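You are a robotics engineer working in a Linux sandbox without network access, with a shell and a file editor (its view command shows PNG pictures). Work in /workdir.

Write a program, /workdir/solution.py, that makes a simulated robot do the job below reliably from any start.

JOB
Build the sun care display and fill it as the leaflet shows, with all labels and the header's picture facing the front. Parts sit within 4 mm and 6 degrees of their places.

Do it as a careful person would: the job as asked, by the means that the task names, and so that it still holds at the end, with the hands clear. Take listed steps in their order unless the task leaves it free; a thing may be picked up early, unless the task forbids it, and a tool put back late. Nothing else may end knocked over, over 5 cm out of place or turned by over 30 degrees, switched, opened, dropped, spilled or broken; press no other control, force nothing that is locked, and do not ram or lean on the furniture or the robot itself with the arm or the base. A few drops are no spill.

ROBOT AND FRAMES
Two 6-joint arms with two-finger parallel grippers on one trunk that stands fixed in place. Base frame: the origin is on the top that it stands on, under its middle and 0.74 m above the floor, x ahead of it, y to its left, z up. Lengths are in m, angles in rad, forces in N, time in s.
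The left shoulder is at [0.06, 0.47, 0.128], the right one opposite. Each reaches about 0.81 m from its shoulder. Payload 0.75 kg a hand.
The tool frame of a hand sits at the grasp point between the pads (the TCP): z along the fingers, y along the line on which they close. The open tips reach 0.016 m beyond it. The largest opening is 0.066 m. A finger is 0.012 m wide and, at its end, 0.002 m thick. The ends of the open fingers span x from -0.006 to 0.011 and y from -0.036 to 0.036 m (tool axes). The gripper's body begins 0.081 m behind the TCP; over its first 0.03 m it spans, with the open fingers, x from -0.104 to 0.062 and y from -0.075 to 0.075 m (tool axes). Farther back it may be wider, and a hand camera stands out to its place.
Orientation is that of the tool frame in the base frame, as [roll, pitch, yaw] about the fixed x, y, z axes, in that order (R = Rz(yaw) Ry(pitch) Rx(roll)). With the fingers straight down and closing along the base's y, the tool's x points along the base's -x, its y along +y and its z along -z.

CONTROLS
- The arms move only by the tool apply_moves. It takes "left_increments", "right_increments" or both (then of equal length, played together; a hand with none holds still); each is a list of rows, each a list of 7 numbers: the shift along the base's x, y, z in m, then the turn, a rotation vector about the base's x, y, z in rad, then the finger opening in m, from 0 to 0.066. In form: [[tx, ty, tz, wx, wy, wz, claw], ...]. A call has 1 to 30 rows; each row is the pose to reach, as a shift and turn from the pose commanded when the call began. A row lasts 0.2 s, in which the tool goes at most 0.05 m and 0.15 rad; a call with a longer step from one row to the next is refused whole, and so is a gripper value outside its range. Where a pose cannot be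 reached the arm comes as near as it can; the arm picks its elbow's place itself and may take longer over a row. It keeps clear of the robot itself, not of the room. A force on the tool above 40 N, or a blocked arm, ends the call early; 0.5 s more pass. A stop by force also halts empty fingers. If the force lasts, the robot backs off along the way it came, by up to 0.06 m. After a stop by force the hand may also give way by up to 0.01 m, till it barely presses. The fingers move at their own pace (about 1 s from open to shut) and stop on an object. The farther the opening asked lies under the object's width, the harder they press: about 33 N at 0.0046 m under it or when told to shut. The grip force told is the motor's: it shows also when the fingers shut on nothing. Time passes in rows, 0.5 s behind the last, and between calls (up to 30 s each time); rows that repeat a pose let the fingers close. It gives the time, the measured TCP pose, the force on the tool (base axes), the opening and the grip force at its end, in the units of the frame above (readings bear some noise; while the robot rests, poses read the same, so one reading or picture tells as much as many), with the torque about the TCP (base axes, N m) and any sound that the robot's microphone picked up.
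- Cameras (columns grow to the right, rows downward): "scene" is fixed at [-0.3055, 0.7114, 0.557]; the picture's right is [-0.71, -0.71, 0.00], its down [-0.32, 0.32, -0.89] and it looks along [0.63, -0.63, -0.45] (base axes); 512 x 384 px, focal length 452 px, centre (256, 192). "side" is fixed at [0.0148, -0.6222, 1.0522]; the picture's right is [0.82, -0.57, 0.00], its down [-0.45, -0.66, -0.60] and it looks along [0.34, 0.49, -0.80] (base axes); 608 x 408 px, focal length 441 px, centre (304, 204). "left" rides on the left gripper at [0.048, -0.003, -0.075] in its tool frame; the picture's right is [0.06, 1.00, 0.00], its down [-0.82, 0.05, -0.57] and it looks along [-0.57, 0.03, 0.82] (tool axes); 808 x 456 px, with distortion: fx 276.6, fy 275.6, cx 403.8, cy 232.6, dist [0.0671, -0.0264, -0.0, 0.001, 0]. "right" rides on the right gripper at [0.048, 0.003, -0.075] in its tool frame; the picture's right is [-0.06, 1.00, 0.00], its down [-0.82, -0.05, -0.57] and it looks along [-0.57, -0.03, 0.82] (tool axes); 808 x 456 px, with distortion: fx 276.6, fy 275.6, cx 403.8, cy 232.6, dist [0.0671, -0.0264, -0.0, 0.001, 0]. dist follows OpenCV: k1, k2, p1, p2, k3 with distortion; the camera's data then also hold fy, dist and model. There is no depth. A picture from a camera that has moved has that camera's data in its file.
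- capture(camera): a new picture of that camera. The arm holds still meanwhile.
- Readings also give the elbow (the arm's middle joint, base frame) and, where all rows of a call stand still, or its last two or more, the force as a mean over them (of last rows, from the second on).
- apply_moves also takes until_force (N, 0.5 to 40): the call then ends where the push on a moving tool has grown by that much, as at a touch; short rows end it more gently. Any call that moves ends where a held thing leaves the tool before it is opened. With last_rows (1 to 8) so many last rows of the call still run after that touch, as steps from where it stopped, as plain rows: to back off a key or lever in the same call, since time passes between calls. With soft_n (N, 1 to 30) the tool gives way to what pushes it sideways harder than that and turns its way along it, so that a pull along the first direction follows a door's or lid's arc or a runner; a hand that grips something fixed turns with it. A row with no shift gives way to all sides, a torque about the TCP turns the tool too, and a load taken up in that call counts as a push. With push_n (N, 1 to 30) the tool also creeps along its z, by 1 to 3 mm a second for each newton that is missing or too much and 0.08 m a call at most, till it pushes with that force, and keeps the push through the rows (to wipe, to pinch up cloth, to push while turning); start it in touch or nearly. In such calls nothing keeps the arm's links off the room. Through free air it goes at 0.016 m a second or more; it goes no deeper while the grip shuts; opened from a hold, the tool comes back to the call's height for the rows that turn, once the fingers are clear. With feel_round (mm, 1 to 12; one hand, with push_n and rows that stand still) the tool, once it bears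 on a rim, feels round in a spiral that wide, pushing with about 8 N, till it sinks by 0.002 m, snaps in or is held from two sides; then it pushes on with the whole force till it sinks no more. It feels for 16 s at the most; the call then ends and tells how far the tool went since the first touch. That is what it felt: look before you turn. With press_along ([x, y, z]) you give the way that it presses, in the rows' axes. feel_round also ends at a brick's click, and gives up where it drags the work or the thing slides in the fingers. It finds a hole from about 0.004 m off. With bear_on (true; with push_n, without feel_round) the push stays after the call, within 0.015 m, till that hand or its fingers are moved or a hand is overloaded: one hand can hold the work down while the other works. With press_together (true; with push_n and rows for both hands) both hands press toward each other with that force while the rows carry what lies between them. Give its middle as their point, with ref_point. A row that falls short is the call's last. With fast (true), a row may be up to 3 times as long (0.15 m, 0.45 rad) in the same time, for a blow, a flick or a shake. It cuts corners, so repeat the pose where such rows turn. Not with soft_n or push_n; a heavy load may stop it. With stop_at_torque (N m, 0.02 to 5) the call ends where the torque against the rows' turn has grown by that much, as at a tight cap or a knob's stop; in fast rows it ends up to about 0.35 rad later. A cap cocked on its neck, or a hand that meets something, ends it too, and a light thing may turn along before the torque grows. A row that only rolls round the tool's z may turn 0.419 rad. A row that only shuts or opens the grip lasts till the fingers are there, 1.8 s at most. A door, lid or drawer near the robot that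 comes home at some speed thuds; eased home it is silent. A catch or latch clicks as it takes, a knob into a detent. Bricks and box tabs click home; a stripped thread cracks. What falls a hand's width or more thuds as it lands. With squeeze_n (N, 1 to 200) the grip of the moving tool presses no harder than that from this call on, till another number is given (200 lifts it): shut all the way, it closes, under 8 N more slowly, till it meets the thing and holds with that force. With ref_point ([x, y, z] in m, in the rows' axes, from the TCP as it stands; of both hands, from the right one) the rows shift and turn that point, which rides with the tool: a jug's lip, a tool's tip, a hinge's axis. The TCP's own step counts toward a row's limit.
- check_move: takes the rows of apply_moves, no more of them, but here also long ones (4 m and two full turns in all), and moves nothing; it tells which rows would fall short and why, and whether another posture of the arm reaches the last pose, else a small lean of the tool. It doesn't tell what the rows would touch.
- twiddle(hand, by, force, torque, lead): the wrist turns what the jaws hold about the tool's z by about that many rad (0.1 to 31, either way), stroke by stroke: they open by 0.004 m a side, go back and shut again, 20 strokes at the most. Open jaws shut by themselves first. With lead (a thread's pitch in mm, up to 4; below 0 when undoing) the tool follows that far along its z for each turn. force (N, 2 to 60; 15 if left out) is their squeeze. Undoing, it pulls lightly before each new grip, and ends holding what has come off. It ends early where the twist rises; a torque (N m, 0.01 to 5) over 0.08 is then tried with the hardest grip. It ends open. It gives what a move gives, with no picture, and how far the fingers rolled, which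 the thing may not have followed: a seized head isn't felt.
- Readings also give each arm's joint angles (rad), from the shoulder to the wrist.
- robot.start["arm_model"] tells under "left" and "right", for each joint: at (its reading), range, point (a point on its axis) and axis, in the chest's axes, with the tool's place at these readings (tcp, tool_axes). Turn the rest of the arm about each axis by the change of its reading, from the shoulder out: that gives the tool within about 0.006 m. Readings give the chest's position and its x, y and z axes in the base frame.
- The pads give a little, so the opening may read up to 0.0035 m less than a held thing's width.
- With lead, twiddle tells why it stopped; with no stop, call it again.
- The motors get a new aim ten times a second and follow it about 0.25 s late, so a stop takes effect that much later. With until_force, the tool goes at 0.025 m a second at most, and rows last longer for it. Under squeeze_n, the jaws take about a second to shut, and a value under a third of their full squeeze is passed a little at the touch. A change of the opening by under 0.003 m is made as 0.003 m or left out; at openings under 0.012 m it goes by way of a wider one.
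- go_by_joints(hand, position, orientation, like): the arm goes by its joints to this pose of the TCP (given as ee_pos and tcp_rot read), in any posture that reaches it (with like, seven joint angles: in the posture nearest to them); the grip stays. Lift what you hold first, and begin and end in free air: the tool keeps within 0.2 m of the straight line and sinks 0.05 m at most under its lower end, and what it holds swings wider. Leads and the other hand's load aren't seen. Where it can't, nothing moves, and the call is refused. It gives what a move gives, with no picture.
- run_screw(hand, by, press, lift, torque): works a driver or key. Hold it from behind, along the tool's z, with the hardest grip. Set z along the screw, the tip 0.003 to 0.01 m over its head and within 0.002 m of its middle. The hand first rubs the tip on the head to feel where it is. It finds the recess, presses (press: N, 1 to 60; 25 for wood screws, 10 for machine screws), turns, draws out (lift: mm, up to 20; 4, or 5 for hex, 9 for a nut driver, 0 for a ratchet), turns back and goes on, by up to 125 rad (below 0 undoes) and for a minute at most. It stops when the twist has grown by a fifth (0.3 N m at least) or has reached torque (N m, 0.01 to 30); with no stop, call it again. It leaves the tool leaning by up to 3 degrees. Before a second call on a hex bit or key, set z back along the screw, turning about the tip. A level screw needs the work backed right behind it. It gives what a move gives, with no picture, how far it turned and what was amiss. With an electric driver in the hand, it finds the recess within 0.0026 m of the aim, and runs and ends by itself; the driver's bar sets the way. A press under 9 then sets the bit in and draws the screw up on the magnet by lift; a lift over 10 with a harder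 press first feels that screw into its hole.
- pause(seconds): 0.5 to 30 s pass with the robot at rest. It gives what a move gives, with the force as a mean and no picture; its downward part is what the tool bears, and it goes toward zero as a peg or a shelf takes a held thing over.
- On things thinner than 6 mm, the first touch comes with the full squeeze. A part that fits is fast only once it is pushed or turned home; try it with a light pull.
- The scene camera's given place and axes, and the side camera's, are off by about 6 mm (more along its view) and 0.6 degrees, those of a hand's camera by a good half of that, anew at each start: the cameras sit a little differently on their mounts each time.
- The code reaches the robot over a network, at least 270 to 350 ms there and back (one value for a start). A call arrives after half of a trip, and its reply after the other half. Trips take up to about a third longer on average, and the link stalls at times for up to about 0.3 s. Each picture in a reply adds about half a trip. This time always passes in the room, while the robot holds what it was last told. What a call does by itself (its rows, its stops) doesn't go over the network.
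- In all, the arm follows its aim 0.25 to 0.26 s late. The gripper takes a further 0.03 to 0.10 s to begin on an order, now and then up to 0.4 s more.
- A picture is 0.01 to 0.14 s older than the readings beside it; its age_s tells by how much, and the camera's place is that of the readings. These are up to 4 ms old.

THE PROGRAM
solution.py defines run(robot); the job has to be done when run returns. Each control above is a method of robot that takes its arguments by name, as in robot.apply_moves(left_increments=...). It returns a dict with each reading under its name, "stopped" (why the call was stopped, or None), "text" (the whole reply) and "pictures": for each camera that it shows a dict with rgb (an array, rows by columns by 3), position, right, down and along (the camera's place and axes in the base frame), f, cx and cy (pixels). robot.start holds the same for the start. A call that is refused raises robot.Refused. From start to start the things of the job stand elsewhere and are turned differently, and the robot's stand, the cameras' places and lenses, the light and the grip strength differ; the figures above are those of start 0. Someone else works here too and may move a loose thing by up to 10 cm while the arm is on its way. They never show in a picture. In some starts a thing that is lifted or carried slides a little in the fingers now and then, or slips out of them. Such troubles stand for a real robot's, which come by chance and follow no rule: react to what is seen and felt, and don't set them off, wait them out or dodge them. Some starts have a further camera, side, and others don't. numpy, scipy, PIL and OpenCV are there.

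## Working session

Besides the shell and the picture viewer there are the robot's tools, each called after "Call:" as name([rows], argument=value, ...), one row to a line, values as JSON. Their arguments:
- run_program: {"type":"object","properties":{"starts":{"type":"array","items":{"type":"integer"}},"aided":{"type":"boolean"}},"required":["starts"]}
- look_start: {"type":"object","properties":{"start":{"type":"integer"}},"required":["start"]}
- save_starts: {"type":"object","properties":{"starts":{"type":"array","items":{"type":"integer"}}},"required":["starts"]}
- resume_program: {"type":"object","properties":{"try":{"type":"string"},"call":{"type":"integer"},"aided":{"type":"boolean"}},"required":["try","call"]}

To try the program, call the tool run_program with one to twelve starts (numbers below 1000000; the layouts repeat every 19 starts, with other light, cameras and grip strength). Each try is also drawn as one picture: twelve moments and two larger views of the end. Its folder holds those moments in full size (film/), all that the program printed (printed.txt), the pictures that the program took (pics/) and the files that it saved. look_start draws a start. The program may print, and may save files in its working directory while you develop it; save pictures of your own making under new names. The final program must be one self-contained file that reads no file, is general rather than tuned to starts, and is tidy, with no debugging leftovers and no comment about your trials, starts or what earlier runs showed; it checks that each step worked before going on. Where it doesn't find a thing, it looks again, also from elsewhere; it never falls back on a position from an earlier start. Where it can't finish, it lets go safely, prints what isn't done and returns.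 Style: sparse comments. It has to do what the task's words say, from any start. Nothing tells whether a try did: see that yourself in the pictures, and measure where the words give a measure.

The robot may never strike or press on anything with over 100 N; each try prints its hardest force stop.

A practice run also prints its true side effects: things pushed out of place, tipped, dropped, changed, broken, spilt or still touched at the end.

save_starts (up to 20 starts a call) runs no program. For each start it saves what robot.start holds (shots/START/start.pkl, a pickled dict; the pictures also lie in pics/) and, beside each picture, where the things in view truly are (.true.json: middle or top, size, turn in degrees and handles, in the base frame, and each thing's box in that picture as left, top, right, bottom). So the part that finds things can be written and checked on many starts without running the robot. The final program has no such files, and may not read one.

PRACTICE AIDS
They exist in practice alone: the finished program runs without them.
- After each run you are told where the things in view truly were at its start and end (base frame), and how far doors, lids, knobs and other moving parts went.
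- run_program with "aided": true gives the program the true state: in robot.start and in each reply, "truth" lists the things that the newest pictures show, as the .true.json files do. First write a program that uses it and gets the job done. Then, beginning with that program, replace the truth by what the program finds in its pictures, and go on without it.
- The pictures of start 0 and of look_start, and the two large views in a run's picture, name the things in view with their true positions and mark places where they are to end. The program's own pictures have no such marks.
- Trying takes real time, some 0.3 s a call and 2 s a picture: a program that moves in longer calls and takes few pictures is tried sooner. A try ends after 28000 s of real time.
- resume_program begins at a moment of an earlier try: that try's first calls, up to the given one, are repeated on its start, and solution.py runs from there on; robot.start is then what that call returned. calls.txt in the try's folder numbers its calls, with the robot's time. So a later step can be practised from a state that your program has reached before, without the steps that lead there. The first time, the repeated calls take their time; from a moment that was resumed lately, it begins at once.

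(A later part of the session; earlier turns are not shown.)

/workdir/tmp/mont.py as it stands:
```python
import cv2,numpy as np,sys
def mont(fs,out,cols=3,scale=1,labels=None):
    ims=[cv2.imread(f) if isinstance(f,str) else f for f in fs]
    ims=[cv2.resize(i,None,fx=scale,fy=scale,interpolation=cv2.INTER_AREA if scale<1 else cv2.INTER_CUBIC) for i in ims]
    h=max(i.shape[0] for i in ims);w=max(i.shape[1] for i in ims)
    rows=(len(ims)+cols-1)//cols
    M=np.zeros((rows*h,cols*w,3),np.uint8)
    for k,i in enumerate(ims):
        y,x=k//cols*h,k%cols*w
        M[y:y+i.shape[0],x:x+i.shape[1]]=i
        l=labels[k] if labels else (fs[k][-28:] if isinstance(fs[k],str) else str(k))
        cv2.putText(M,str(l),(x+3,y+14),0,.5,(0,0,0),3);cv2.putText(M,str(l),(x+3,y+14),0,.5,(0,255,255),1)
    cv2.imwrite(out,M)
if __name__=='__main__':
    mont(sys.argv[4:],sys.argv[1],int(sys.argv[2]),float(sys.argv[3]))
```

```bash
cd /workdir && cat src/i_plan.py
```

```text
# ---------------------------------------------------------------- choosing grips

BACK = 0.06
HOVER = 0.014
SLACK = 0.007
DRAG = 0.05
TIP = np.array([0.004, 0.0, 0.016])
WAYS = np.array([(1, 1), (-1, 1), (1, -1), (-1, -1)])


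class NoGrip(Trouble):
    """A thing cannot be taken where it is."""


class Seat:
    """Where a thing belongs: on which other, in what pose, and how deep it goes in."""

    def __init__(self, thing, parent, place, depth, yaw=0.0):
        self.thing, self.parent, self.depth = thing, parent, depth * MM
        self.local = pose(np.array(place) * MM, rz(yaw * DEG))
        n = thing.kind.turns or 24
        self.variants = np.array([self.local @ pose(R=rz(2 * np.pi * k / n)) for k in range(n)])

    def error(self):
        """The thing's offset from the nearest pose that counts as right."""
        now = inv(self.parent.T) @ self.thing.T
        if self.thing.kind.turns == 0:
            return offset(self.local @ pose(R=rz(yaw_of(now))), now)
        return min((offset(local, now) for local in self.variants), key=lambda x: abs(x[5]))

    def receive(self, thing):
        """Notes that a thing is in. If it fits either way round, its frame takes the seat's way."""
        thing.hang_on(self.parent)
        thing.depth = self.depth
        if thing.kind.turns == 2 and thing.local[:3, 0] @ self.local[:3, 0] < 0:
            thing.turn_by(rz(np.pi))

    def filled(self):
        thing, x = self.thing, self.error()
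        return (thing.parent is self.parent and thing.known and thing.faced and not thing.missed
                and np.hypot(*x[:2]) < 0.003 and abs(x[2]) < 0.0025 and np.abs(x[3:]).max() < 4 * DEG)


def entry(kind, way, depth, tip=1, lead=1):
    """A thing's pose over the mouth of its hole: tipped one way, held back against it, its lowest corner at a depth."""
    pitch, roll = way * tip * kind.tilt * DEG
    R = ry(pitch) @ rx(-roll)
    return pose(np.r_[-way * lead * kind.lead * MM, -depth - (kind.sole @ R[2]).min()], R)


def backed_off(tools, distance):
    out = np.array(tools)
    out[..., :3, 3] += unit(0.5 * UP - out[..., :3, 2]) * distance
    return out


def prices(arm, kind, places, grips, depth=0.0, room=None, entering=False):
    """How awkward each grip is for an arm at each of a thing's poses; infinite if it does not work.

    Without a room, only the reach counts.
    """
    shape, tools = (len(places), len(grips)), (places[:, None] @ grips["pose"]).reshape(-1, 4, 4)
    own = (kind.shape.distance(apply_all(grips["pose"], BODY[:, :3])) - BODY[:, 3]).min(1)
    own, widths, costs = (np.tile(v, len(places)) for v in (own, grips["width"], grips["cost"]))
    lifted = [pose(UP * h) @ tools for h in (depth / 2 + 0.007, depth + HOVER + 0.006)]
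    stages, strain = eased(np.stack([tools, *lifted, *(backed_off(tools, BACK * s) for s in (0.3, 0.6, 1))], 1), arm.shoulder)
    q, strain = angles(stages, arm.shoulder), strain / np.radians([3.5, 6, 10, 9, 12, 16])
    ok = within(q).all(1) & (np.ptp(q, axis=1).max(1) < 1) & (own > 0.003) & (strain < 1).all(1)
    q = np.nan_to_num(q)
    tight = np.maximum(1 - np.minimum(q - LOW, HIGH - q).min(1) / [0.05, 0.15, 0.35, 0.2, 0.15, 0.1], 0)
    price = np.where(ok, costs / 2 + (tight ** 2).sum(1) + 3 * (strain ** 2).sum(1) + 0.2 * q[:, 0, 3] ** 2, np.inf)
    if entering:
        tipped = [places[:, None] @ pose(UP * depth) @ entry(kind, way, -0.006, 1.3) @ grips["pose"] for way in WAYS]
        price += np.array([9, 4, 1.5, 0.6, 0])[within(angles(np.array(tipped), arm.shoulder)).sum(0).ravel()]
    for width in np.unique(widths[ok]) if room else ():
        rows = np.flatnonzero(ok & (widths == width))
        balls = hand_balls(min(width + 2 * SLACK, OPEN))
        for part in np.array_split(rows, 1 + len(rows) // 300):
            gap, low = (v.reshape(len(part), -1).min(1) for v in room.clearance(q[part].reshape(-1, 6), balls)[:2])
            gap = np.min([gap, own[part], room.clearance(q[part, -1], hand_balls(OPEN))[0]], axis=0)
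            crowding = 4 * np.maximum(1 - gap / 0.016, 0) ** 2 + 10 * (gap < 0.003)
            price[part] += np.where((gap > 0) & (low > 0), crowding, np.inf)
    return price.reshape(shape)


def cheapest(grips, price, most):
    index = np.argsort(price)[:min(np.isfinite(price).sum(), most)]
    return grips[index], price[index]


class Planner(Cell):
    """Plans are tuples of a price, an arm, a grip, a seat (None for the table) and the pose in it."""

    def __init__(self, robot):
        super().__init__(robot)
        add, plinth, self.table = self.add, self.plinth, None
        self.holder, self.stand, self.header, self.topper, self.shelf = map(add, (HOLDER, STAND, HEADER, TOPPER, SHELF))
        self.supports = add(SUPPORT), add(SUPPORT)
        self.scenery = add(LEAFLET), add(BALL)
        for support, x in zip(self.supports, (-90, -30)):
            support.home = Seat(support, self.holder, (x, 0, 8), 14, 90)
        self.topper.home = Seat(self.topper, self.holder, (65, 0, 14), 8)
        self.header.home = Seat(self.header, self.stand, (0, 0, 6), 16)
        # The leaflet's steps, in its order.
        self.seats = [Seat(support, plinth, (x, 28, 12), 14, 90) for support, x in zip(self.supports, (118, -118))]
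        self.seats += [Seat(self.shelf, plinth, (0, 28, 66), 17), Seat(self.header, plinth, (0, 70, 6.4), 19.6),
                       Seat(self.topper, self.header, (0, 0, 178.2), 26.8)]
        self.seats += [Seat(add(kind), self.shelf, (x, 0, 4), 10) for kind, x in ((GREEN, -72), (CARTON, 0), (WHITE, 72))]
        self.seats += [Seat(add(kind), plinth, (x, -44, 14), 12) for kind, x in zip(TUBES + [BALM] * 2, (-62, 0, 62, -122, 122))]

    def rooms(self, thing, moved=None):
        return {arm: Room(arm, self.bodies([thing], moved=moved)) for arm in self.arms}

    def foresee(self, seat):
        """The poses that will have changed by the time that a seat's turn has come."""
        moved = {}
        for s in self.seats[:self.seats.index(seat)]:
            if s.thing.parent is not s.parent:
                moved[s.thing] = moved.get(s.parent, s.parent.T) @ s.local
        return moved

    def takes(self, thing, rooms):
        """For each arm the best grips for taking a thing as it stands, with their prices."""
        kind, takes = thing.kind, {}
        for arm in self.arms:
            price = prices(arm, kind, thing.T[None], kind.grips, thing.depth, rooms[arm])[0]
            for who, grip in thing.failed:
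                price[(kind.grips == grip) & (who is arm)] += 1.5
            takes[arm] = cheapest(kind.grips, price, 200 if kind.turns else 40)
        return takes

    def straight_in(self, seat, takes, rooms, extra=0.0):
        """The best plan for bringing a thing into a seat in one go."""
        best, places = (np.inf,), seat.parent.T @ seat.variants
        for arm, (grips, price) in takes.items():
            if len(grips):
                total = extra + price + prices(arm, seat.thing.kind, places, grips, seat.depth, rooms[arm], True)
                v, g = np.unravel_index(total.argmin(), total.shape)
                if total[v, g] < best[0]:
                    best = total[v, g], arm, grips[g], seat, seat.variants[v]
        return best

    def by_way_of_table(self, seat, takes, rooms, lying=False):
        """The best plan for setting a thing on a free spot, from which it can be taken anew when its turn has come."""
        thing, kind, moved = seat.thing, seat.thing.kind, self.foresee(seat)
        later, goals = self.rooms(thing, moved), moved.get(seat.parent, seat.parent.T) @ seat.variants[:2]
        rolls = [pose(R=rz(a * DEG)) for a in range(0, 360, 15 if kind.round else 180)]
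        rests = [rest @ roll for rest in kind.rests[1:] for roll in rolls] if lying else kind.rests[:1]
        rest = max(rests, key=lambda rest: rest[2, :3] @ thing.T[2, :3])
        rest = pose(-UP * apply(rest, kind.hull)[:, 2].min()) @ rest
        rises = rest[2, :3] @ kind.grips["pose"][:, :3, :3]
        usable = kind.grips[(rises[:, 2] < -0.3) & (np.abs(rises[:, 1]) < 0.14) & (kind.grips["pose"][:, 2, 2] < -0.3)]
        ends = {arm: prices(arm, kind, goals, usable, seat.depth, later[arm], True).min(0) for arm in self.arms}
        ends = {arm: cheapest(usable, np.minimum(price, 9) if lying else price, 16) for arm, price in ends.items()}
        spots = lattice(np.arange(0.13, 0.56, 0.03), np.arange(-0.6, 0.5, 0.03), np.arange(12) * np.pi / 6)
        spots = spots[self.table.distance(spots * [1, 1, 0]) < -0.015]
        places = np.array([pose([x, y, 0], rz(yaw)) @ rest for x, y, yaw in spots])
        gap = rooms[self.right].gaps(apply_all(places, thinned(kind.hull, 0.025)), 0).min(1)
        places, crowd = places[gap > 0.02], 2 * (1 - gap[gap > 0.02] / Room.REACH) ** 2
        for arm in self.arms if not thing.faced else ():
            crowd += 30 * np.maximum(0.33 - np.hypot(*(places[:, :2, 3] - arm.shoulder[:2]).T), 0)
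        for now, then in (({}, {}), (rooms, later)):
            first, second = ({arm: price[:24] + prices(arm, kind, places, grips[:24], 0.0, room.get(arm))
                              for arm, (grips, price) in leg.items() if len(grips) * len(places)}
                             for leg, room in ((takes, now), (ends, then)))
            if not first:
                return (np.inf,)
            total = crowd + np.hstack(list(first.values())).min(1)
            total += np.hstack([*second.values(), np.full((len(total), 1), 12)]).min(1)
            keep = np.argsort(total + (0 if now else self.rng.random(len(total))))[:60]
            places, crowd = places[keep], crowd[keep]
        arm = min(first, key=lambda a: first[a][keep[0]].min())
        return total[keep[0]] + 2, arm, takes[arm][0][first[arm][keep[0]].argmin()], None, places[0]

    def plan(self, seat, aside=False, takes=None):
        """What to do next for a seat; aside, only where to keep its thing for the time being."""
        thing, rooms = seat.thing, self.rooms(seat.thing)
        takes = takes or self.takes(thing, rooms)
        plans = [self.straight_in(seat, takes, rooms) if thing.faced and not aside else (np.inf,)]
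        if plans[0][0] > 6 and thing.kind in (SUPPORT, HEADER):
            stops = [thing.home] * (thing.parent is not thing.home.parent)
            stops += [self.seats[1]] * (seat is self.seats[0] and thing.parent is not self.plinth)
            plans += [self.straight_in(stop, takes, rooms, 4) for stop in stops]
        elif plans[0][0] > 6:
            plans.append(self.by_way_of_table(seat, takes, rooms))
        if min(plan[0] for plan in plans) > 20 and not thing.standing and len(thing.kind.rests) > 1:
            price, *plan = self.by_way_of_table(seat, takes, rooms, lying=True)
            plans.append((price + 4, *plan))
        best = min(plans, key=lambda plan: plan[0])
        if not np.isfinite(best[0]):
            raise NoGrip(f"there is no grip for the {thing.kind.name}")
        return best

    def plan_drag(self, thing):
        """An arm, a shift into the open and the tool's pose for drawing a thing there with the shut fingertips."""
        kind, rooms, ways = thing.kind, self.rooms(thing), ellipse(DRAG, DRAG, 0, n=24)
        hull = apply(thing.T, kind.hull)
        hull[:, 2] = np.maximum(hull[:, 2], thing.middle[2])
        gaps = np.array([rooms[self.left].gaps(hull + share * ways[:, None], 0).min(1) for share in (0, 0.25, 0.5, 1)])
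        ends = thing.middle + ways
        reach = np.min([np.abs(np.hypot(*(ends - arm.shoulder)[:, :2].T) - 0.35) for arm in self.arms], axis=0)
        merit = gaps[3] + 4 * np.minimum(gaps.min(0) - min(gaps[0, 0], 0.005), 0) - 0.3 * np.maximum(reach, 0.08)
        lean = self.rng.uniform(0, 50 * DEG, 800)
        R = Rotation.from_euler("zyz", np.c_[self.rng.uniform(-4, 4, 800), np.pi - lean, self.rng.uniform(-4, 4, 800)]).as_matrix()
        for way in ways[np.argsort(-merit)[:10]]:
            column = thing.middle - 0.15 * way + UP * np.arange(0, 0.04, 0.0005)[:, None]
            top = column[np.argmax(kind.shape.distance(apply(inv(thing.T), column)) > 0)]
            tools = np.array([pose(top, r) for r in R]) @ pose(-TIP)
            stages = np.stack([pose(by) @ tools for by in (0.04 * UP, 0 * UP, way / 2, way, way + 0.04 * UP)], 1)
            found = []
            for arm in self.arms:
                q = angles(stages, arm.shoulder)
                for k in np.flatnonzero(within(q).all(1) & (np.ptp(q, axis=1).max(1) < 1))[:150]:
                    gap = rooms[arm].clearance(q[k], hand_balls(0))[0].min()
                    if gap > 0.003 and rooms[arm].clearance(q[k, 0], hand_balls(0.02))[0][0] > 0.008:
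                        found.append((min(gap, 0.02) - 0.01 * lean[k], arm, way, tools[k]))
            if found:
                return max(found, key=lambda f: f[0])[1:]
        raise Trouble(f"the {kind.name} is out of reach")

    def gets_shut_in(self, seat):
        """Whether the display will be in the way of taking a thing."""
        now, then = (min(price.min(initial=99) for _, price in self.takes(seat.thing, self.rooms(seat.thing, moved)).values())
                     for moved in (None, self.foresee(seat)))
        return then > now + 2.5
```

```bash
cd /workdir && cat src/j_hands.py src/k_job.py
```

```text
# ---------------------------------------------------------------- handling things

PRESS = 0.004
# How far a thing may have slid in the fingers: at rest, after a push, and at worst.
SLIDES = spread([0.3, 0.1, 0.4], [0.2, 0.5, 0.2]), spread([0.8, 0.2, 1.2], [0.6, 1.5, 0.6]), spread([4, 0.3, 7], [2, 9, 3])


class Hands(Planner):
    def pick(self, arm, thing, grip):
        kind, width, root, planned = thing.kind, grip["width"], thing.parent or thing, thing.T

        def tool(back):
            return backed_off(thing.T @ grip["pose"], back)

        def confirm():
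            root.loosen(BUMPED * (root.parent is None))
            seen = self.look(arm, *dict.fromkeys((root, thing)))[1]
            moved = offset(planned, thing.T)
            turned = np.linalg.norm(moved[3:5] if kind.round else moved[3:])
            if seen[-1] is False or np.linalg.norm(moved[:3]) > 0.008 or turned > 10 * DEG:
                raise Trouble(f"the {kind.name} is not where it was")

        self.park(arm.other)
        self.go(arm, arm.solve(tool(BACK)))
        confirm()
        arm.line(tool(0.03), jaw=width + 2 * SLACK + 0.01 * (kind is HEADER))
        confirm()
        arm.settle(tool(0.03), PAD, (1.8, 1.8, 3))
        arm.line(tool(0), speed=0.15)
        if self.look(arm, thing)[1][0] is False:
            raise Trouble(f"the {kind.name} is not between the fingers")
        arm.settle(tool(0), PAD, (1.2, 1.2, 1.5))
        if kind in (SUPPORT, TOPPER) and not thing.standing:
            arm.line(shifted(tool(0), -0.003 * UP), speed=0.06, free=False)
        arm.set_jaw(0, squeeze_n=kind.squeeze)
        if not max(width - 0.006, 0.001) < arm.gap < min(width + 0.006, OPEN - 0.002):
            raise Trouble(f"the fingers did not close on the {kind.name}")
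        # Closing centres the thing and squares it with the pads.
        held = self.belief.relate(arm.wrist, thing)[0]
        spot = apply(held @ grip["pose"], PAD)
        held = pose(spot * [1, 0, 1], turn(np.cross(held[:3, :3] @ grip["pose"][:3, 1], Y_AXIS))) @ pose(-spot) @ held
        A = adjoint(inv(held) @ pose(PAD))
        thing.put(arm.wrist, held, A @ spread([1, 0.5, 1], [1.5, 2.5, 2]) @ A.T + 12 * SPIN * kind.round)
        arm.load, arm.grip = thing, grip
        rise, thing.depth = planned[:3, 2] * (thing.depth + HOVER + 0.005) if thing.depth else UP * 0.02, 0.0
        arm.line(shifted(arm.tool, rise), speed=0.15)
        self.check_hold(arm, also=[root] * (root is not thing))

    def drag(self, thing):
        """Draws a flat or fallen thing into the open."""
        arm, way, tool = self.plan_drag(thing)
        spot = inv(thing.T) @ tool
        self.park(arm.other)
        self.park(arm)
        arm.set_jaw(0, squeeze_n=10)
        self.go(arm, arm.solve(shifted(tool, 0.04 * UP)))
        if self.look(arm, thing)[1][0] is False:
            raise Trouble(f"the {thing.kind.name} is not where it was")
        tool = pose(apply(thing.T, spot[:3, 3]), tool[:3, :3])
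        arm.line(shifted(tool, 0.008 * UP), speed=0.15)
        arm.line(*(shifted(tool, way * share - PRESS * UP) for share in (0, 1)), speed=0.08, free=False)
        thing.put(None, shifted(thing.T, way), spread([8, 8, 3], 8))
        arm.line(shifted(tool, way + 0.04 * UP), speed=0.2)

    def check_hold(self, arm, watcher=None, also=(), pressed=False):
        """Sees how a thing lies in the fingers, which it may have slid in."""
        thing = arm.load
        if not arm.holding:
            raise Trouble(f"the {thing.kind.name} has slipped out")
        A = adjoint(inv(thing.local) @ pose(PAD))
        view = self.look(watcher or arm, *also)[0]
        thing.loosen(A @ SLIDES[pressed] @ A.T + SPIN * thing.kind.round)
        return self.track(view, thing, A @ SLIDES[2] @ A.T)

    def withdraw(self, arm, gap):
        arm.set_jaw(gap + 0.012)
        if Room(arm, self.bodies()).clearance(arm.q, hand_balls(OPEN))[0][0] < 0.03:
            arm.line(backed_off(arm.tool, BACK), speed=0.25)
        arm.set_jaw(OPEN)

    def let_go(self, arm, seat=None):
        thing, arm.load = arm.load, None
        seat.receive(thing) if seat else thing.hang_on(None)
        thing.tried = []
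        self.withdraw(arm, arm.gap)

    def put_down(self, arm, place):
        thing = arm.load

        def tool(height):
            return shifted(place, UP * height) @ inv(thing.local)

        def height():
            return apply(thing.T, thing.kind.shape.corners)[:, 2].min()

        self.go(arm, arm.solve(tool(HOVER + 0.006)))
        self.check_hold(arm)
        arm.line(tool(0.005), speed=0.15)
        for press in (0.001, 0.003, 0.005):
            before = height()
            arm.line(tool(-press), speed=0.06, free=False)
            if height() < 0.001 or before - 0.0005 < height() < 0.003:
                break
        self.let_go(arm)
        thing.put(None, *((upright(thing.T, 0), ON_TABLE) if thing.standing else (thing.T, spread(3, 5))))

    def enter(self, arm, seat, local, way, measure):
        """Sets a corner of the held thing's foot into its hole, slides it against the walls and rights it."""
        thing = arm.load

        def tool(*step):
            return seat.parent.T @ local @ pose(UP * seat.depth) @ entry(thing.kind, way, *step) @ inv(thing.local)

        def depths():
            return seat.depth - apply(inv(seat.parent.T @ local) @ thing.T, thing.kind.sole)[:, 2]

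        def press(*steps):
            arm.line(*(tool(*step) for step in steps), speed=0.06, free=False)
            measure(arm.other, True)

        arm.line(tool(-0.006), speed=0.15)
        measure(arm)
        measure(arm.other)
        arm.settle(tool(-0.006), thing.local[:3, 3], (1.5, 1.5, 4))
        press((PRESS - 0.001,), (PRESS + 0.001, 1, np.array([1, -1.3])))
        for k in range(4):
            if depths().min() > 0.001:
                break
            if k == 3 or depths().max() < 0.0015 and (k or not way.any()):
                return False
            press((max(depths().max(), 0) + PRESS + 0.001 * (k + 1), [1, 0.5], np.array([-1 - k / 2, -0.5])))
        stalls = 0
        while stalls < 4 and depths().mean() < seat.depth - 0.0012 - 0.0004 * stalls:
            before = depths().mean()
            goal = min(before + 0.014, seat.depth + 0.002 + 0.0005 * stalls)
            press(*[(goal, k / 4, -k / 2) for k in (1, -1) if stalls > 1], (goal, 0, 0))
            stalls = stalls + 1 if depths().mean() < before + 0.002 else 0
        beside = np.hypot(*offset(seat.parent.T @ local, thing.T)[:2])
        return depths().mean() > seat.depth - 0.003 and beside < 0.0035 and not seat.parent.missed

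    def ways(self, arm, seat, local):
        """The ways to tip the held thing into its hole that the arm has room for, the roomiest first."""
        thing, found = arm.load, []
        room, mouth = Room(arm, self.bodies([thing], arm)), seat.parent.T @ local @ pose(UP * seat.depth)
        for way in WAYS:
            tools = [mouth @ entry(thing.kind, way, depth, 1.15) @ inv(thing.local) for depth in (-0.007, 0.008)]
            q = angles(np.array(tools), arm.shoulder)
            gap = room.clearance(q, hand_balls(arm.gap))[0].min() if within(q).all() else 0
            if gap > 0.002:
                found.append((-min(gap, 0.008), len(found), way))
        return [np.zeros(2)] * (not thing.kind.snug or not found) + [way for *_, way in sorted(found)]

    def insert(self, arm, seat, local):
        """Puts the held thing into a seat while the other hand's camera watches."""
        thing, parent, watcher = arm.load, seat.parent, arm.other
        keys = thing.kind.sole * ([0, 0, 1] if thing.kind.round else 1)
        keys = np.vstack([keys, keys + 0.03 * UP])
        around = [parent.parent, parent] if parent.parent else [parent]

        def tool(height):
            return parent.T @ local @ pose(UP * (seat.depth + height)) @ inv(thing.local)

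        def measure(camera, pressed=False):
            return self.check_hold(arm, camera, around, pressed)

        def post_watcher():
            seated = tool(-seat.depth)
            avoid = [body for T in (seated, backed_off(seated, BACK)) for body in arm_bodies(arm, arm.nearest(T))]
            for attempt in range(4):
                q = self.viewpoint(watcher, thing, parent, keys, avoid=avoid)
                if q is not None and self.go(watcher, q, needed=False) and measure(watcher) and not parent.missed:
                    if attempt or np.diag(self.belief.doubt(parent, thing))[:2].max() < (0.45 * MM) ** 2:
                        return

        self.go(arm, arm.solve(tool(HOVER)))
        around[0].loosen(BUMPED / 4)
        measure(arm)
        for attempt in range(9):
            if attempt % 3 == 0 or parent.missed:
                post_watcher()
            if parent.missed:
                raise Trouble(f"the {parent.kind.name} is not where it was")
            ways = self.ways(arm, seat, local)
            if self.enter(arm, seat, local, ways[attempt % len(ways)], measure):
                break
            arm.line(shifted(arm.tool, UP * max(tool(0.008)[2, 3] - arm.tool[2, 3], 0.008)), speed=0.1)
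        else:
            raise Trouble(f"the {thing.kind.name} does not go in")
        # The header has play in its slot, so it is stood upright before the topper is let go.
        for _ in range(3):
            if parent is self.header and lean_of(parent.T) > 0.35 * DEG:
                arm.line(upright(parent.T) @ inv(parent.T) @ arm.tool, speed=0.08)
                measure(watcher, True)
        self.let_go(arm, seat)
        thing.loosen(IN_SLOT)
        thing.missed = not any([self.look(camera, *around, thing)[1][-1] for camera in (watcher, arm)])

    def set_aside(self, arm):
        """Puts a held thing where it can be taken anew."""
        thing = arm.load
        arm.line(shifted(arm.tool, UP * 0.03), speed=0.15)
        self.check_hold(arm)
        grip = np.array([(inv(thing.local), arm.gap, 0)], GRIP)
        seat = next(seat for seat in self.seats if seat.thing is thing)
        _, _, _, goal, local = self.plan(seat, True, {arm: (grip, np.zeros(1))})
        self.insert(arm, goal, local) if goal else self.put_down(arm, local)

    def free_hands(self):
        for arm in self.arms:
            if arm.load:
                arm.set_jaw(0)
            if arm.holding:
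                self.set_aside(arm)
            elif arm.load:
                thing, arm.load = arm.load, None
                thing.hang_on(None)
                self.withdraw(arm, arm.grip["width"])
                thing.known, thing.fallen = False, True
            elif arm.jaw < OPEN:
                self.withdraw(arm, arm.gap)


# ---------------------------------------------------------------- the job

class Job(Hands):
    def __init__(self, robot):
        super().__init__(robot)
        self.done = []

    def search(self, thing, views, near=None):
        if near is not None and self.found_seated(thing, views):
            return True
        kept = [t for t in self.things if t.home and t.home.parent is thing and (t.parent is thing or self.table is None)]
        if thing is self.stand:
            found = kept and super().search(self.header, views)
            if found:
                thing.put(None, upright(self.header.T, 0), ON_TABLE)
                thing.known, thing.missed = True, False
        else:
            found = super().search(thing, views, near)
        for t in kept if found else ():
            t.put(thing, t.home.local, IN_SLOT)
            t.known, t.missed, t.depth = True, False, t.home.depth
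        return found

    def found_seated(self, thing, views):
        """Whether a lost thing shows in its seat, or in the slot that it came from."""
        yaw = yaw_of(thing.T)
        for seat in [s for s in (*self.seats, thing.home) if s and s.thing is thing]:
            T = pose((seat.parent.T @ seat.local)[:3, 3], rz(yaw))
            fits = [self.fit_at(view, thing.kind, T, 4 * IN_SLOT) for view in views]
            if sum(1 for fit in fits if fit and fit.share > 0.75) > max(1, fits.count(False)):
                thing.put(seat.parent, inv(seat.parent.T) @ T, 4 * IN_SLOT + 100 * SPIN * thing.kind.round)
                seat.receive(thing)
                thing.known, thing.missed, thing.fallen = True, False, False
                return True
        return False

    def take_stock(self):
        views = []
        for arm in self.arms:
            arm.follow([arm.q - [0, 0.22, 0, 0, 0, 0]], 0.6, OPEN)
        for arm in self.arms:
            self.go(arm, self.survey_pose(arm, 0, 0.3, 0, 0))
            self.calibrate(arm)
        for arm in self.arms:
            views += self.survey(arm, SURVEY[arm.hand])
            self.park(arm)
        parts = [self.holder, self.shelf, *(seat.thing for seat in self.seats[5:])]
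        for attempt in range(5):
            for thing in (self.stand, *self.scenery, *parts):
                if self.plinth.known and not thing.known:
                    self.search(thing, views)
            missing = [t for t in (self.plinth, self.stand, *parts) if not t.known]
            if not missing:
                feet = [t.middle for t in (self.stand, *parts)] + [arm.shoulder for arm in self.arms]
                self.table = Solid([[x, y, z] for x, y, _ in feet for z in (-1, 1)])
                return
            arm = self.left if (missing[0] in (self.holder, self.stand)) != (attempt == 2) else self.right
            views += self.survey(arm, self.rng.uniform([-20, 0.18, -30, 0], [70, 0.48, 140, 20], (4, 4)))
            self.park(arm)
        raise Trouble("not found: " + ", ".join(t.kind.name for t in missing))

    def inspect(self, thing):
        """Looks at a thing from near by until its place and its front are known. Returns the last picture."""
        misses = 0
        for attempt in range(10):
            if not thing.known:
                self.relocate(thing)
            root, arm = thing.parent or thing, self.left if thing.middle[1] > 0.03 else self.right
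            arm = arm.other if attempt % 4 == 3 else arm
            self.park(arm.other)
            root.loosen(BUMPED * (root.parent is None))
            q = self.viewpoint(arm, thing)
            if q is None or not self.go(arm, q, needed=False):
                continue
            view, seen = self.look(arm, *dict.fromkeys((root, thing)))
            if seen[-1] and (thing.oriented or attempt > (1 if thing.faced or not thing.standing else 4)):
                self.watch(view, thing)
                return view
            misses = misses + 1 if seen[-1] is False or seen[-1] is None and seen[0] is False else 0
            if misses > (thing.parent is not None and seen[0] is not False):
                self.relocate(root if seen[0] is False and root.parent is None else thing)
                misses = 0
        raise Trouble(f"the {thing.kind.name} cannot be made out")

    def find_strays(self):
        """Finds the things again that were dropped, or that were not seen where they had been."""
        for thing in sorted(self.things, key=lambda t: t.known):
            if thing not in self.scenery and (thing.missed or not thing.known):
                thing.missed = False
                self.inspect(thing)

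    def install(self, seat, aside=False):
        thing, trouble = seat.thing, "it does not sit right"
        for _ in range(16):
            try:
                self.free_hands()
                self.find_strays()
                self.inspect(thing)
                if seat.filled():
                    return
                self.find_strays()
                _, arm, grip, goal, local = self.plan(seat, aside)
                thing.failed.append((arm, grip))
                self.pick(arm, thing, grip)
                self.insert(arm, goal, local) if goal else self.put_down(arm, local)
                thing.failed.clear()
                if aside or seat.filled() and thing.oriented:
                    return
            except Trouble as error:
                trouble = error
                if isinstance(error, NoGrip) and not thing.held and not thing.depth and (thing.kind is SHELF or not thing.standing):
                    with suppress(Trouble):
                        self.drag(thing)
        raise Trouble(f"the {thing.kind.name} is not in its place: {trouble}")

    def review(self):
        """Looks the display over once more. Returns the seats that are not filled as they should be."""
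        seats = self.seats[2:]
        unseen = [seat.thing for seat in seats]
        for thing in unseen:
            thing.loosen(IN_SLOT + 3 * SPIN * thing.kind.round)
            thing.faced = thing.kind not in (CARTON, *TUBES)
        while unseen:
            view = self.inspect(unseen.pop())
            unseen = [thing for thing in unseen if not (self.track(view, thing) and thing.oriented)]
        return [seat for seat in seats if not seat.filled()]

    def work(self):
        self.take_stock()
        for seat in self.seats[len(self.done):]:
            if seat.thing is self.header:
                for later in self.seats[5:]:
                    if self.gets_shut_in(later):
                        self.install(later, aside=True)
            self.install(seat)
            self.done.append(seat)
        for seat in self.review():
            self.done.remove(seat)
            self.install(seat)
            self.done.append(seat)

    def leave(self):
        for _ in range(3):
            try:
                self.free_hands()
                for arm in self.arms:
                    self.park(arm)
                return
            except Trouble as trouble:
                print("While clearing the hands:", trouble)


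def run(robot):
    job = Job(robot)
    try:
        job.work()
    except Trouble as trouble:
        left = [seat.thing.kind.name for seat in job.seats if seat not in job.done]
        print(f"Stopped because {trouble}. Not done:", ", ".join(left) or "the last check")
    job.leave()
```

```bash
cd /workdir && cat dev/tail.py dev/lib.py dev/ov.py dev/lg.sh tmp/fall.py
```

```text
# ================= development only
import pickle as _pk, time as _time, traceback as _tb, os as _os, json as _json
_CFG = _json.load(open('/workdir/tmp/cfg.json')) if _os.path.exists('/workdir/tmp/cfg.json') else {}
_NAME = {'plinth': 'display plinth', 'part holder': 'slotted part', 'board holder': 'slotted board', 'shelf': 'display shelf', 'carton': 'cooling',
         'lip balm': 'lip', 'support': 'shelf support', 'topper': 'sun topper'}
class _D:
    rec = []; fits = []; out = None; t = 0; calls = 0; pics = 0; truth = []; job = None; depth = 0; last = {}
def _f(x, d=1): return '[' + ' '.join(f'{v:.{d}f}' for v in np.ravel(x)) + ']'
def note(*a):
    _D.out.write(f'{_D.calls:4d} {_D.t:6.1f} ' + ' ' * _D.depth + ' '.join(map(str, a)) + '\n'); _D.out.flush()
class _Spy:
    def __init__(s, r): s.r = r; s.start = r.start; s.Refused = r.Refused; _D.truth = r.start.get('truth', [])
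    def __getattr__(s, n):
        def f(**k):
            try: m = getattr(s.r, n)(**k)
            except s.Refused as e:
                _D.rec.append((n, k, str(e))); _D.calls += 1; note('REFUSED', n, e); raise
            _D.calls += 1; _D.t = m.get('t', _D.t) or _D.t; _D.truth = m.get('truth') or _D.truth; _D.pics += n == 'capture'
            if 'left_ee_pos' in m: _D.last = m
            _moved(m.get('truth') or [])
            c = dict(m); c['pictures'] = {h: {a: b for a, b in p.items() if a != 'rgb'} for h, p in (m.get('pictures') or {}).items()}
            _D.rec.append((n, k, c))
            extra = [l for l in m['text'].split('\n') if l.strip() and not l.startswith(('left_', 'right_', 't:', 'chest', 'taken')) and 'allow a turn' not in l]
            if extra and n != 'capture': note('TEXT', n, ' / '.join(extra)[:300])
            return m
        return f
_seen = {}
def _moved(truth):
    for t in truth:
        if t['name'].startswith(('lip', 'shelf support')): continue
        old = _seen.get(t['name']); _seen[t['name']] = t
        held = _D.job and any(a.load and t['name'].startswith(_NAME.get(a.load.kind.name, a.load.kind.name.split()[0])) for a in _D.job.arms)
        if old and not held and np.linalg.norm(np.subtract(old['centre'], t['centre'])) > 0.006: note('MOVED', t['name'], old['centre'], old['yaw'], t['centre'], t['yaw'], t['tilt'])
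def _terr(thing):
    k = thing.kind; c = [t for t in _D.truth if t['name'].startswith(_NAME.get(k.name, k.name.split()[0]))]
    if not c or not thing.known: return ''
    m = thing.middle; t = min(c, key=lambda t: np.linalg.norm(m - t['centre']))
    dy = wrap((yaw_of(thing.T) - (t['yaw'] + 90 * (k is SUPPORT)) * DEG) * (k.turns or 0)) / (k.turns or 1) / DEG
    return f"err{_f((m - t['centre']) / MM)} {dy:.1f}d lean {lean_of(thing.T) / DEG:.1f}/{t['tilt']}"
def _spy(cls, name, before=None, after=None):
    if not hasattr(cls, name): return
    old = getattr(cls, name)
    def new(s, *a, **k):
        if before: note(before(s, *a, **k)); _D.depth += 1
        try: o = old(s, *a, **k)
        except Trouble as e:
            if not hasattr(e, 'told'): e.told = 1; note('TROUBLE', e, '/'.join(f.name for f in _tb.extract_tb(e.__traceback__) if f.name != 'new'))
            raise
        finally: _D.depth -= bool(before)
        if after:
            t = after(s, o, *a, **k)
            if t: note(t)
        return o
    setattr(cls, name, new)
def _nm(x):
    if isinstance(x, Arm): return x.hand[0].upper()
    if isinstance(x, Thing): return x.kind.name
    if isinstance(x, Seat): return x.thing.kind.name
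    return str(x) if isinstance(x, (int, float, np.integer, str)) else ''
_oldview = Arm.view
def _view(s, p): v = _oldview(s, p); v.n = _D.pics; v.mount = s.camera.local; v.gap = s.gap; v.lens = s.lens.x; return v
Arm.view = _view
_oldfind = View.find
def _find(s, shape, X, doubt, bl=()):
    f = _oldfind(s, shape, X, doubt, bl); _D.fit = f; _D.X = X; return f
View.find = _find
_oldfit = Cell.fit
def _fit(s, view, kind, X, *a, **k):
    _D.fit = None; o = _oldfit(s, view, kind, X, *a, **k); f = _D.fit
    _D.fits.append(dict(n=view.n, hand=view.arm.hand, kind=kind.name, exp=X, X=f.X if f else None, ok=bool(o), lens=view.lens, mount=view.mount, gap=view.gap, share=f.share if f else 0))
    _D.said = (f'n{f.count} s{f.share:.2f} u{f.surprise:.1f} d{_f(offset(X, f.X) / [MM, MM, MM, DEG, DEG, DEG])}' if f else '')
    return o
Cell.fit = _fit
_spy(Cell, 'track', None, lambda s, o, v, t, *a, **k: f"#{v.n}{_nm(v.arm)} {_nm(t)} {o} {_D.said} {_terr(t)}{'' if t.faced else ' unfaced'} {_where(t.parent.arm) if isinstance(t.parent, JointErrors) else ''}")
_spy(Job, 'search', None, lambda s, o, t, *a, **k: f"search {_nm(t)} {o} {_f(t.middle / MM, 0)} {_terr(t)}")
for _n in ('install', 'inspect', 'pick', 'insert', 'put_down', 'let_go', 'relocate', 'take_stock', 'park', 'set_aside', 'review', 'enter', 'leave', 'drag'):
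    _spy(Job, _n, lambda s, *a, _n=_n, **k: _n.upper() + ' ' + ' '.join(map(_nm, a)) + (_f(a[3], 0) if _n == 'enter' else ''))
def _plan(s, o, seat, *a, **k):
    G = o[2]['pose']
    return f"plan {o[0]:.1f} {_nm(o[1])} w{o[2]['width'] / MM:.0f} spot{_f(apply(G, PAD) / MM, 0)} z{_f(G[:3, 2], 2)} {'STAGE ' + _f(o[4][:2, 3] / MM, 0) if o[3] is None else '' if o[3] is seat else 'STOPOVER'}"
_spy(Job, 'plan', None, _plan)
_spy(Job, 'install', None, lambda s, o, seat, *a, **k: f"seated {_nm(seat)} {seat.filled()} {_f(seat.error() / UNITS)} {_terr(seat.thing)}")
_START = _os.getcwd().split('start')[-1]
_DROP = list(_CFG.get('drop', {}).get(_START, []))
_oldgo = Cell.go
def _go(s, arm, q, *a, **k):
    hit = [d for d in _DROP if arm.load and s.seats[d[0]].thing is arm.load]
    if not hit: return _oldgo(s, arm, q, *a, **k)
    _DROP.remove(hit[0]); old = arm.play
    def play(aims, *a, **k):
        del arm.play; n = max(1, int(len(aims) * hit[0][1])); note('INDUCED DROP', _f(arm.pose_at(aims[n])[:3, 3] / MM, 0))
        old(aims[:n]); old([aims[n]] * 3, min(arm.gap + 0.012, OPEN)); old([aims[n]], 0.0); return 'the held thing left the tool'
    arm.play = play
    return _oldgo(s, arm, q, *a, **k)
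Cell.go = _go
def _line(s, o, *Ts, **k):
    T = Ts[-1]; p = s.load.local[:3, 3] if s.load else PAD
    return f"{'line' if k.get('free', 1) else 'press'} {_nm(s)} miss{_f((apply(s.tool, p) - apply(T, p)) / MM)} {_where(s)} F{_f(_D.last[s.hand + '_contact_force'], 0)}"
_spy(Arm, 'line', None, _line)
def _where(s):
    j = _D.job; t = s.load
    if not t: return ''
    seat = [x for x in j.seats if x.thing is t][0]; x = seat.error() / UNITS; x[2] -= seat.depth / MM
    x[2] += 0; return 'at' + _f(x) if abs(x[:3]).max() < 50 else f'z {t.T[2, 3] / MM:.1f}'
_spy(Arm, 'creep', None, lambda s, o, steps: f"{'wiggle' if len(steps) > 20 else 'creep'} {_nm(s)} {_f(np.sum(steps, 0) / MM, 0) if len(steps) <= 20 else ''} {_where(s)} F{_f(_D.last[s.hand + '_contact_force'], 0)} {o or ''}")
_spy(Arm, 'set_jaw', None, lambda s, o, j, **k: f"jaw {_nm(s)} {j / MM:.1f} -> {s.gap / MM:.1f} {_D.last[s.hand + '_grip_force']}N {o or ''}")
_spy(Cell, 'go', None, lambda s, o, arm, q, *a, **k: f"go {_nm(arm)} {_f(arm.tool[:3, 3] / MM, 0)} q{_f(q, 2)} miss{_f((arm.tool[:3, 3] - arm.pose_at(q)[:3, 3]) / MM)}")
_KINDS = {k.name: k for v in list(globals().values()) for k in (v if isinstance(v, list) else [v]) if isinstance(k, Kind)}
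class _P(_pk.Pickler):
    def persistent_id(s, o):
        if isinstance(o, _Spy): return 'robot', 0
        if isinstance(o, Kind): return 'kind', o.name
        if isinstance(o, type) and globals().get(o.__name__) is o and o.__module__ == Kind.__module__: return 'class', o.__name__
def _load(path, robot):
    class U(_pk.Unpickler):
        def persistent_load(s, p): return robot if p[0] == 'robot' else _KINDS[p[1]] if p[0] == 'kind' else globals()[p[1]]
    return U(open(path, 'rb')).load()
def _save(job, tag):
    keep = [a.sample for a in job.arms]
    for a in job.arms:
        a.sample = v = object.__new__(View); v.__dict__.update({k: x for k, x in keep[job.arms.index(a)].__dict__.items() if k not in ('rgb', 'image', 'light', 'ridges', 'bare', 'paints')})
    with open(f'ck_{_D.calls}.pkl', 'wb') as f: _P(f).dump((job, _D.calls, _D.pics))
    for a, v in zip(job.arms, keep): a.sample = v
    note('CHECKPOINT', tag)
class _Stop(BaseException): pass
_oldinstall = Job.install
def _install(s, seat, *a, **k):
    if not _D.depth and not _CFG.get('nock'): _save(s, _nm(seat))
    if s.seats.index(seat) >= _CFG.get('upto', 99): raise _Stop
    return _oldinstall(s, seat, *a, **k)
Job.install = _install
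_oldpatch = Cell.read_patch
def _verdict():
    log = open('log.txt').read()
    return ' '.join(f'{w[:8]}:{log.count(w)}' for w in ('TROUBLE', 'ENTER', 'RELOCATE', 'left the tool; the commanded pose is now the measured one\n', 'INDUCED', 'DRAG'))
_oldinit, _oldrun = Job.__init__, run
def _init(s, robot):
    if robot.start.get('t', 0) > 0.5 or 'arm_model' not in robot.start:
        job, _D.calls, _D.pics = _load(_CFG['resume'], robot); _D.first = _D.pics
        s.__dict__.update(job.__dict__); Job.take_stock = lambda s: None; s.left.other, s.right.other = s.right, s.left; exec(_CFG.get('fix', ''), globals(), dict(s=s))
    else: _oldinit(s, robot)
    _D.job = s
Job.__init__ = _init
def run(robot):
    _D.out = open('log.txt', 'w'); _D.first = 0; t0 = _time.process_time()
    start = dict(robot.start); start['pictures'] = {h: p for h, p in start.get('pictures', {}).items() if h in SIDE}
    try: _oldrun(_Spy(robot))
    except _Stop: pass
    except Exception as e:
        note(_tb.format_exc()); print('CRASH', repr(e)[:200], '/'.join(f'{f.name}' for f in _tb.extract_tb(e.__traceback__) if f.name != 'new'))
    for t in _D.job.things: note('END', _nm(t), _f(t.middle / MM), _terr(t))
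    print(_verdict(), f'calls {_D.calls} pics {_D.pics} t {_D.t:.0f} cpu {_time.process_time() - t0:.0f} done {len(_D.job.done)}')
    if not _CFG.get('norec'): _pk.dump(dict(start=start, rec=_D.rec, fits=_D.fits, first=_D.first), open('rec.pkl', 'wb'))
import sys,glob,os,pickle,time,json
os.environ['OMP_NUM_THREADS']=os.environ['OPENBLAS_NUM_THREADS']='1'
for f in sorted(glob.glob('/workdir/src/*.py')): exec(compile(open(f).read(),f,'exec'))
sys.path[:0]=['/workdir/tmp','/workdir/dev']
from mont import mont
np.set_printoptions(precision=2,suppress=True,linewidth=200)
KINDS={k.name:k for v in list(globals().values()) for k in (v if isinstance(v,list) else [v]) if isinstance(k,Kind)}
class Rec:
    def __init__(s,d):
        s.d=d=d if d.startswith('/') else glob.glob(f'/workdir/runs/{d}')[0];s.__dict__.update(pickle.load(open(d+'/rec.pkl','rb')))
        s.caps=[r for r in s.rec if r[0]=='capture']
        s.before=[];last=s.start
        for r in s.rec:
            if r[0]=='capture': s.before.append(last)
            elif 'left_ee_pos' in r[2] and not isinstance(r[2],str): last=r[2]
        s.files=[f for f in sorted(glob.glob(d+'/pics/*.png'),key=lambda f:int(os.path.basename(f).split('_')[0]))][-len(s.caps):]
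    def picture(s,n):
        k=n-s.first-1;h=s.caps[k][1]['camera'];assert h in s.files[k]
        return dict(s.caps[k][2]['pictures'][h],rgb=cv2.imread(s.files[k])[:,:,::-1].copy())
class Diverged(BaseException): pass
class Replay:
    class Refused(Exception): pass
    def __init__(s,rec,k=0,n=None): s.R=rec;s.start=rec.start;s.k=k;s.n=rec.first if n is None else n
    def __getattr__(s,name):
        def f(**kw):
            if s.k>=len(s.R.rec) or s.R.rec[s.k][0]!=name: raise Diverged(f'{s.k} {name}')
            m=s.R.rec[s.k][2];s.k+=1
            if isinstance(m,str): raise s.Refused(m)
            if name=='capture': s.n+=1;m=dict(m,pictures={kw['camera']:s.R.picture(s.n)})
            return m
        return f
def overlay(R,n,z=1.0,kinds=None,crop=None,size=400,marks=True):
    p=R.picture(n);fs=[f for f in R.fits if f['n']==n and (not kinds or any(f['kind'].startswith(k) for k in kinds))]
    v=View(p,fs[0]['lens'] if fs else np.zeros(3))
    if fs: mask_fingers(v,fs[0]['mount'],fs[0]['gap'])
    if crop and fs:
        f=fs[-1];X=f['X'] if f['X'] is not None else f['exp'];sh=KINDS[f['kind']].shape
        c=apply(X,sh.middle*[1,1,crop[1]]);px=v.project(c);h=crop[0]*MM*277/c[2];z=size/2/h;o=px+h;W=H=size
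    else: o=v.size-1.;W,H=(v.size*z).astype(int)
    im=cv2.warpAffine(v.rgb[:,:,::-1].copy(),np.array([[-1/z,0,o[0]],[0,-1/z,o[1]]]),(W,H),flags=cv2.INTER_CUBIC|cv2.WARP_INVERSE_MAP)
    for f in fs if marks else ():
        sh=KINDS[f['kind']].shape
        for X,fitted in([(f['X'],1)] if f['ok'] else [(f['exp'],0),(f['X'],1)]):
            if X is None: continue
            i,px,nn,sg=v.trace(sh,X)
            if not len(i): continue
            g,st=v.edges(px,nn,sg,1.5)
            for a,ok in zip((o-px)*z,(st>3.5)&(abs(g)<.9)): cv2.circle(im,tuple(int(round(x*8)) for x in a),6,((0,255,0) if ok else (0,0,255)) if fitted else (255,0,255),-1,cv2.LINE_AA,3)
    return im
def sag(q,sh=np.zeros(3)):
    T, elbow, wrist = (v[0] for v in frames(q, sh))
    out = np.array([np.cos(q[0]), np.sin(q[0]), 0])
    e, w, t = ((p - sh) @ out for p in (elbow, wrist, T[:3, 3]))
    return np.array([0,2.8*(3.9 * e + 4.4 * (e + w) + 3.9 * (w + t)), 2.4*(4.4 * (w - e) + 3.9 * (w + t - 2 * e)),0,0,0])*1e-3
def load_ck(path,robot=None):
    class U(pickle.Unpickler):
        def persistent_load(s,p): return robot if p[0]=='robot' else KINDS[p[1]] if p[0]=='kind' else globals()[p[1]]
    return U(open(path,'rb')).load()
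def last_ck(d): return load_ck(max(glob.glob(d+'/ck_*.pkl'),key=lambda f:int(f.split('_')[-1][:-4])))[0]
def job_at(R,call):
    f=max((f for f in glob.glob(R.d+'/ck_*.pkl') if int(f.split('_')[-1][:-4])<=call),key=lambda f:int(f.split('_')[-1][:-4]))
    job=load_ck(f)[0]
    return job
def view_at(R,job,n):
    k=n-R.first-1;h=R.caps[k][1]['camera'];arm=getattr(job,h);m=R.before[k]
    arm.reading=angles(pose(m[h+'_ee_pos'],Rotation.from_euler('xyz',m[h+'_tcp_rot']).as_matrix()),arm.shoulder);arm.gap=m[h+'_finger_gap']
    v=arm.view(R.picture(n));v.n=n;v.truth=R.caps[k][2].get('truth');return v
def draw(v,items,centre=None,half=.09,size=300):
    C=v.arm.camera_at(v.reading);c=apply(inv(C),centre);px=v.project(c);h=half*277/max(c[2],.05);z=size/2/h;o=px+h
    im=cv2.warpAffine(v.rgb[:,:,::-1].copy(),np.array([[-1/z,0,o[0]],[0,-1/z,o[1]]]),(size,size),flags=cv2.INTER_CUBIC|cv2.WARP_INVERSE_MAP)
    for kind,T,col in items:
        for a in (o-v.trace(kind.shape,inv(C)@T)[1])*z: cv2.circle(im,tuple(int(round(x*8)) for x in a),6,col,-1,cv2.LINE_AA,3)
    return im
"""ov.py run cols zoom|cR[,zshare] n... [kind...]"""
exec(open('/workdir/dev/lib.py').read())
a=sys.argv[1:];R=Rec(a[0]);ns=[];kinds=[];marks=True
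for x in a[3:]:
    if x=='raw': marks=False
    elif x[0].isdigit(): ns+=list(range(int(x.split('-')[0]),int(x.split('-')[-1])+1))
    else: kinds.append(x)
crop=(list(map(float,a[2][1:].split(',')))+[1])[:2] if a[2][0]=='c' else None
mont([overlay(R,n,1 if crop else float(a[2]),kinds,crop,marks=marks) for n in ns],'/workdir/tmp/a.png',int(a[1]),1,[str(n) for n in ns])
#!/bin/sh
# lg.sh RUN [from-pattern] : compact log
awk "/${2:-TAKE_STOCK|INSTALL}/,0" runs/$1/log.txt | grep -E "INSTALL|plan |ENTER|seated|TROUBLE|TEXT|False|RELOC|RECOVER|REFUSED|PUT_DOWN|press|jaw . 0.0${3:+|$3}" | cut -c1-${W:-150}
exec(open('/workdir/dev/lib.py').read())
for run,call,idx,ns in (('019_start6',380,9,range(154,157)),('019_start6',380,9,range(159,162)),('019_start1',620,10,None),('019_start1',225,4,range(91,96))):
    R=Rec(run);job=job_at(R,call);t=job.seats[idx].thing
    if ns is None: ns=range(241,244)
    views=[view_at(R,job,n) for n in ns];t.known=False
    tr=[x for v in views for x in v.truth if x['name'].startswith(t.kind.name.split()[0].replace('topper','sun topper'))][-1];print(run,tr['yaw'])
    t0=time.time();G=job.guesses(t.kind,views,np.array(tr['centre']));rows=[]
    for v,T in G:
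        stands,A=lean_of(T)<.03,adjoint(pose(R=T[:3,:3].T))
        doubt = A @ (spread([6, 6, 1], [0.4, 0.4, 8]) if stands else spread([6, 6, 4], 8)) @ A.T
        fs=[job.fit_at(w,t.kind,T,doubt) for w in views]
        rows.append((sum(f.merit for f in fs if f),f"{v:.2f} {(apply(T,t.kind.shape.middle)-tr['centre'])*1000} axis {np.arctan2(T[1,2],T[0,2])/DEG:.0f} lean {lean_of(T)/DEG:.0f} "+' '.join(f'{f.share:.2f}/{f.count}' if f else str(f)[0] for f in fs)))
    print(len(G),time.time()-t0)
    for m,s in sorted(rows)[::-1][:5]: print(f'  {m:.2f}',s)
```

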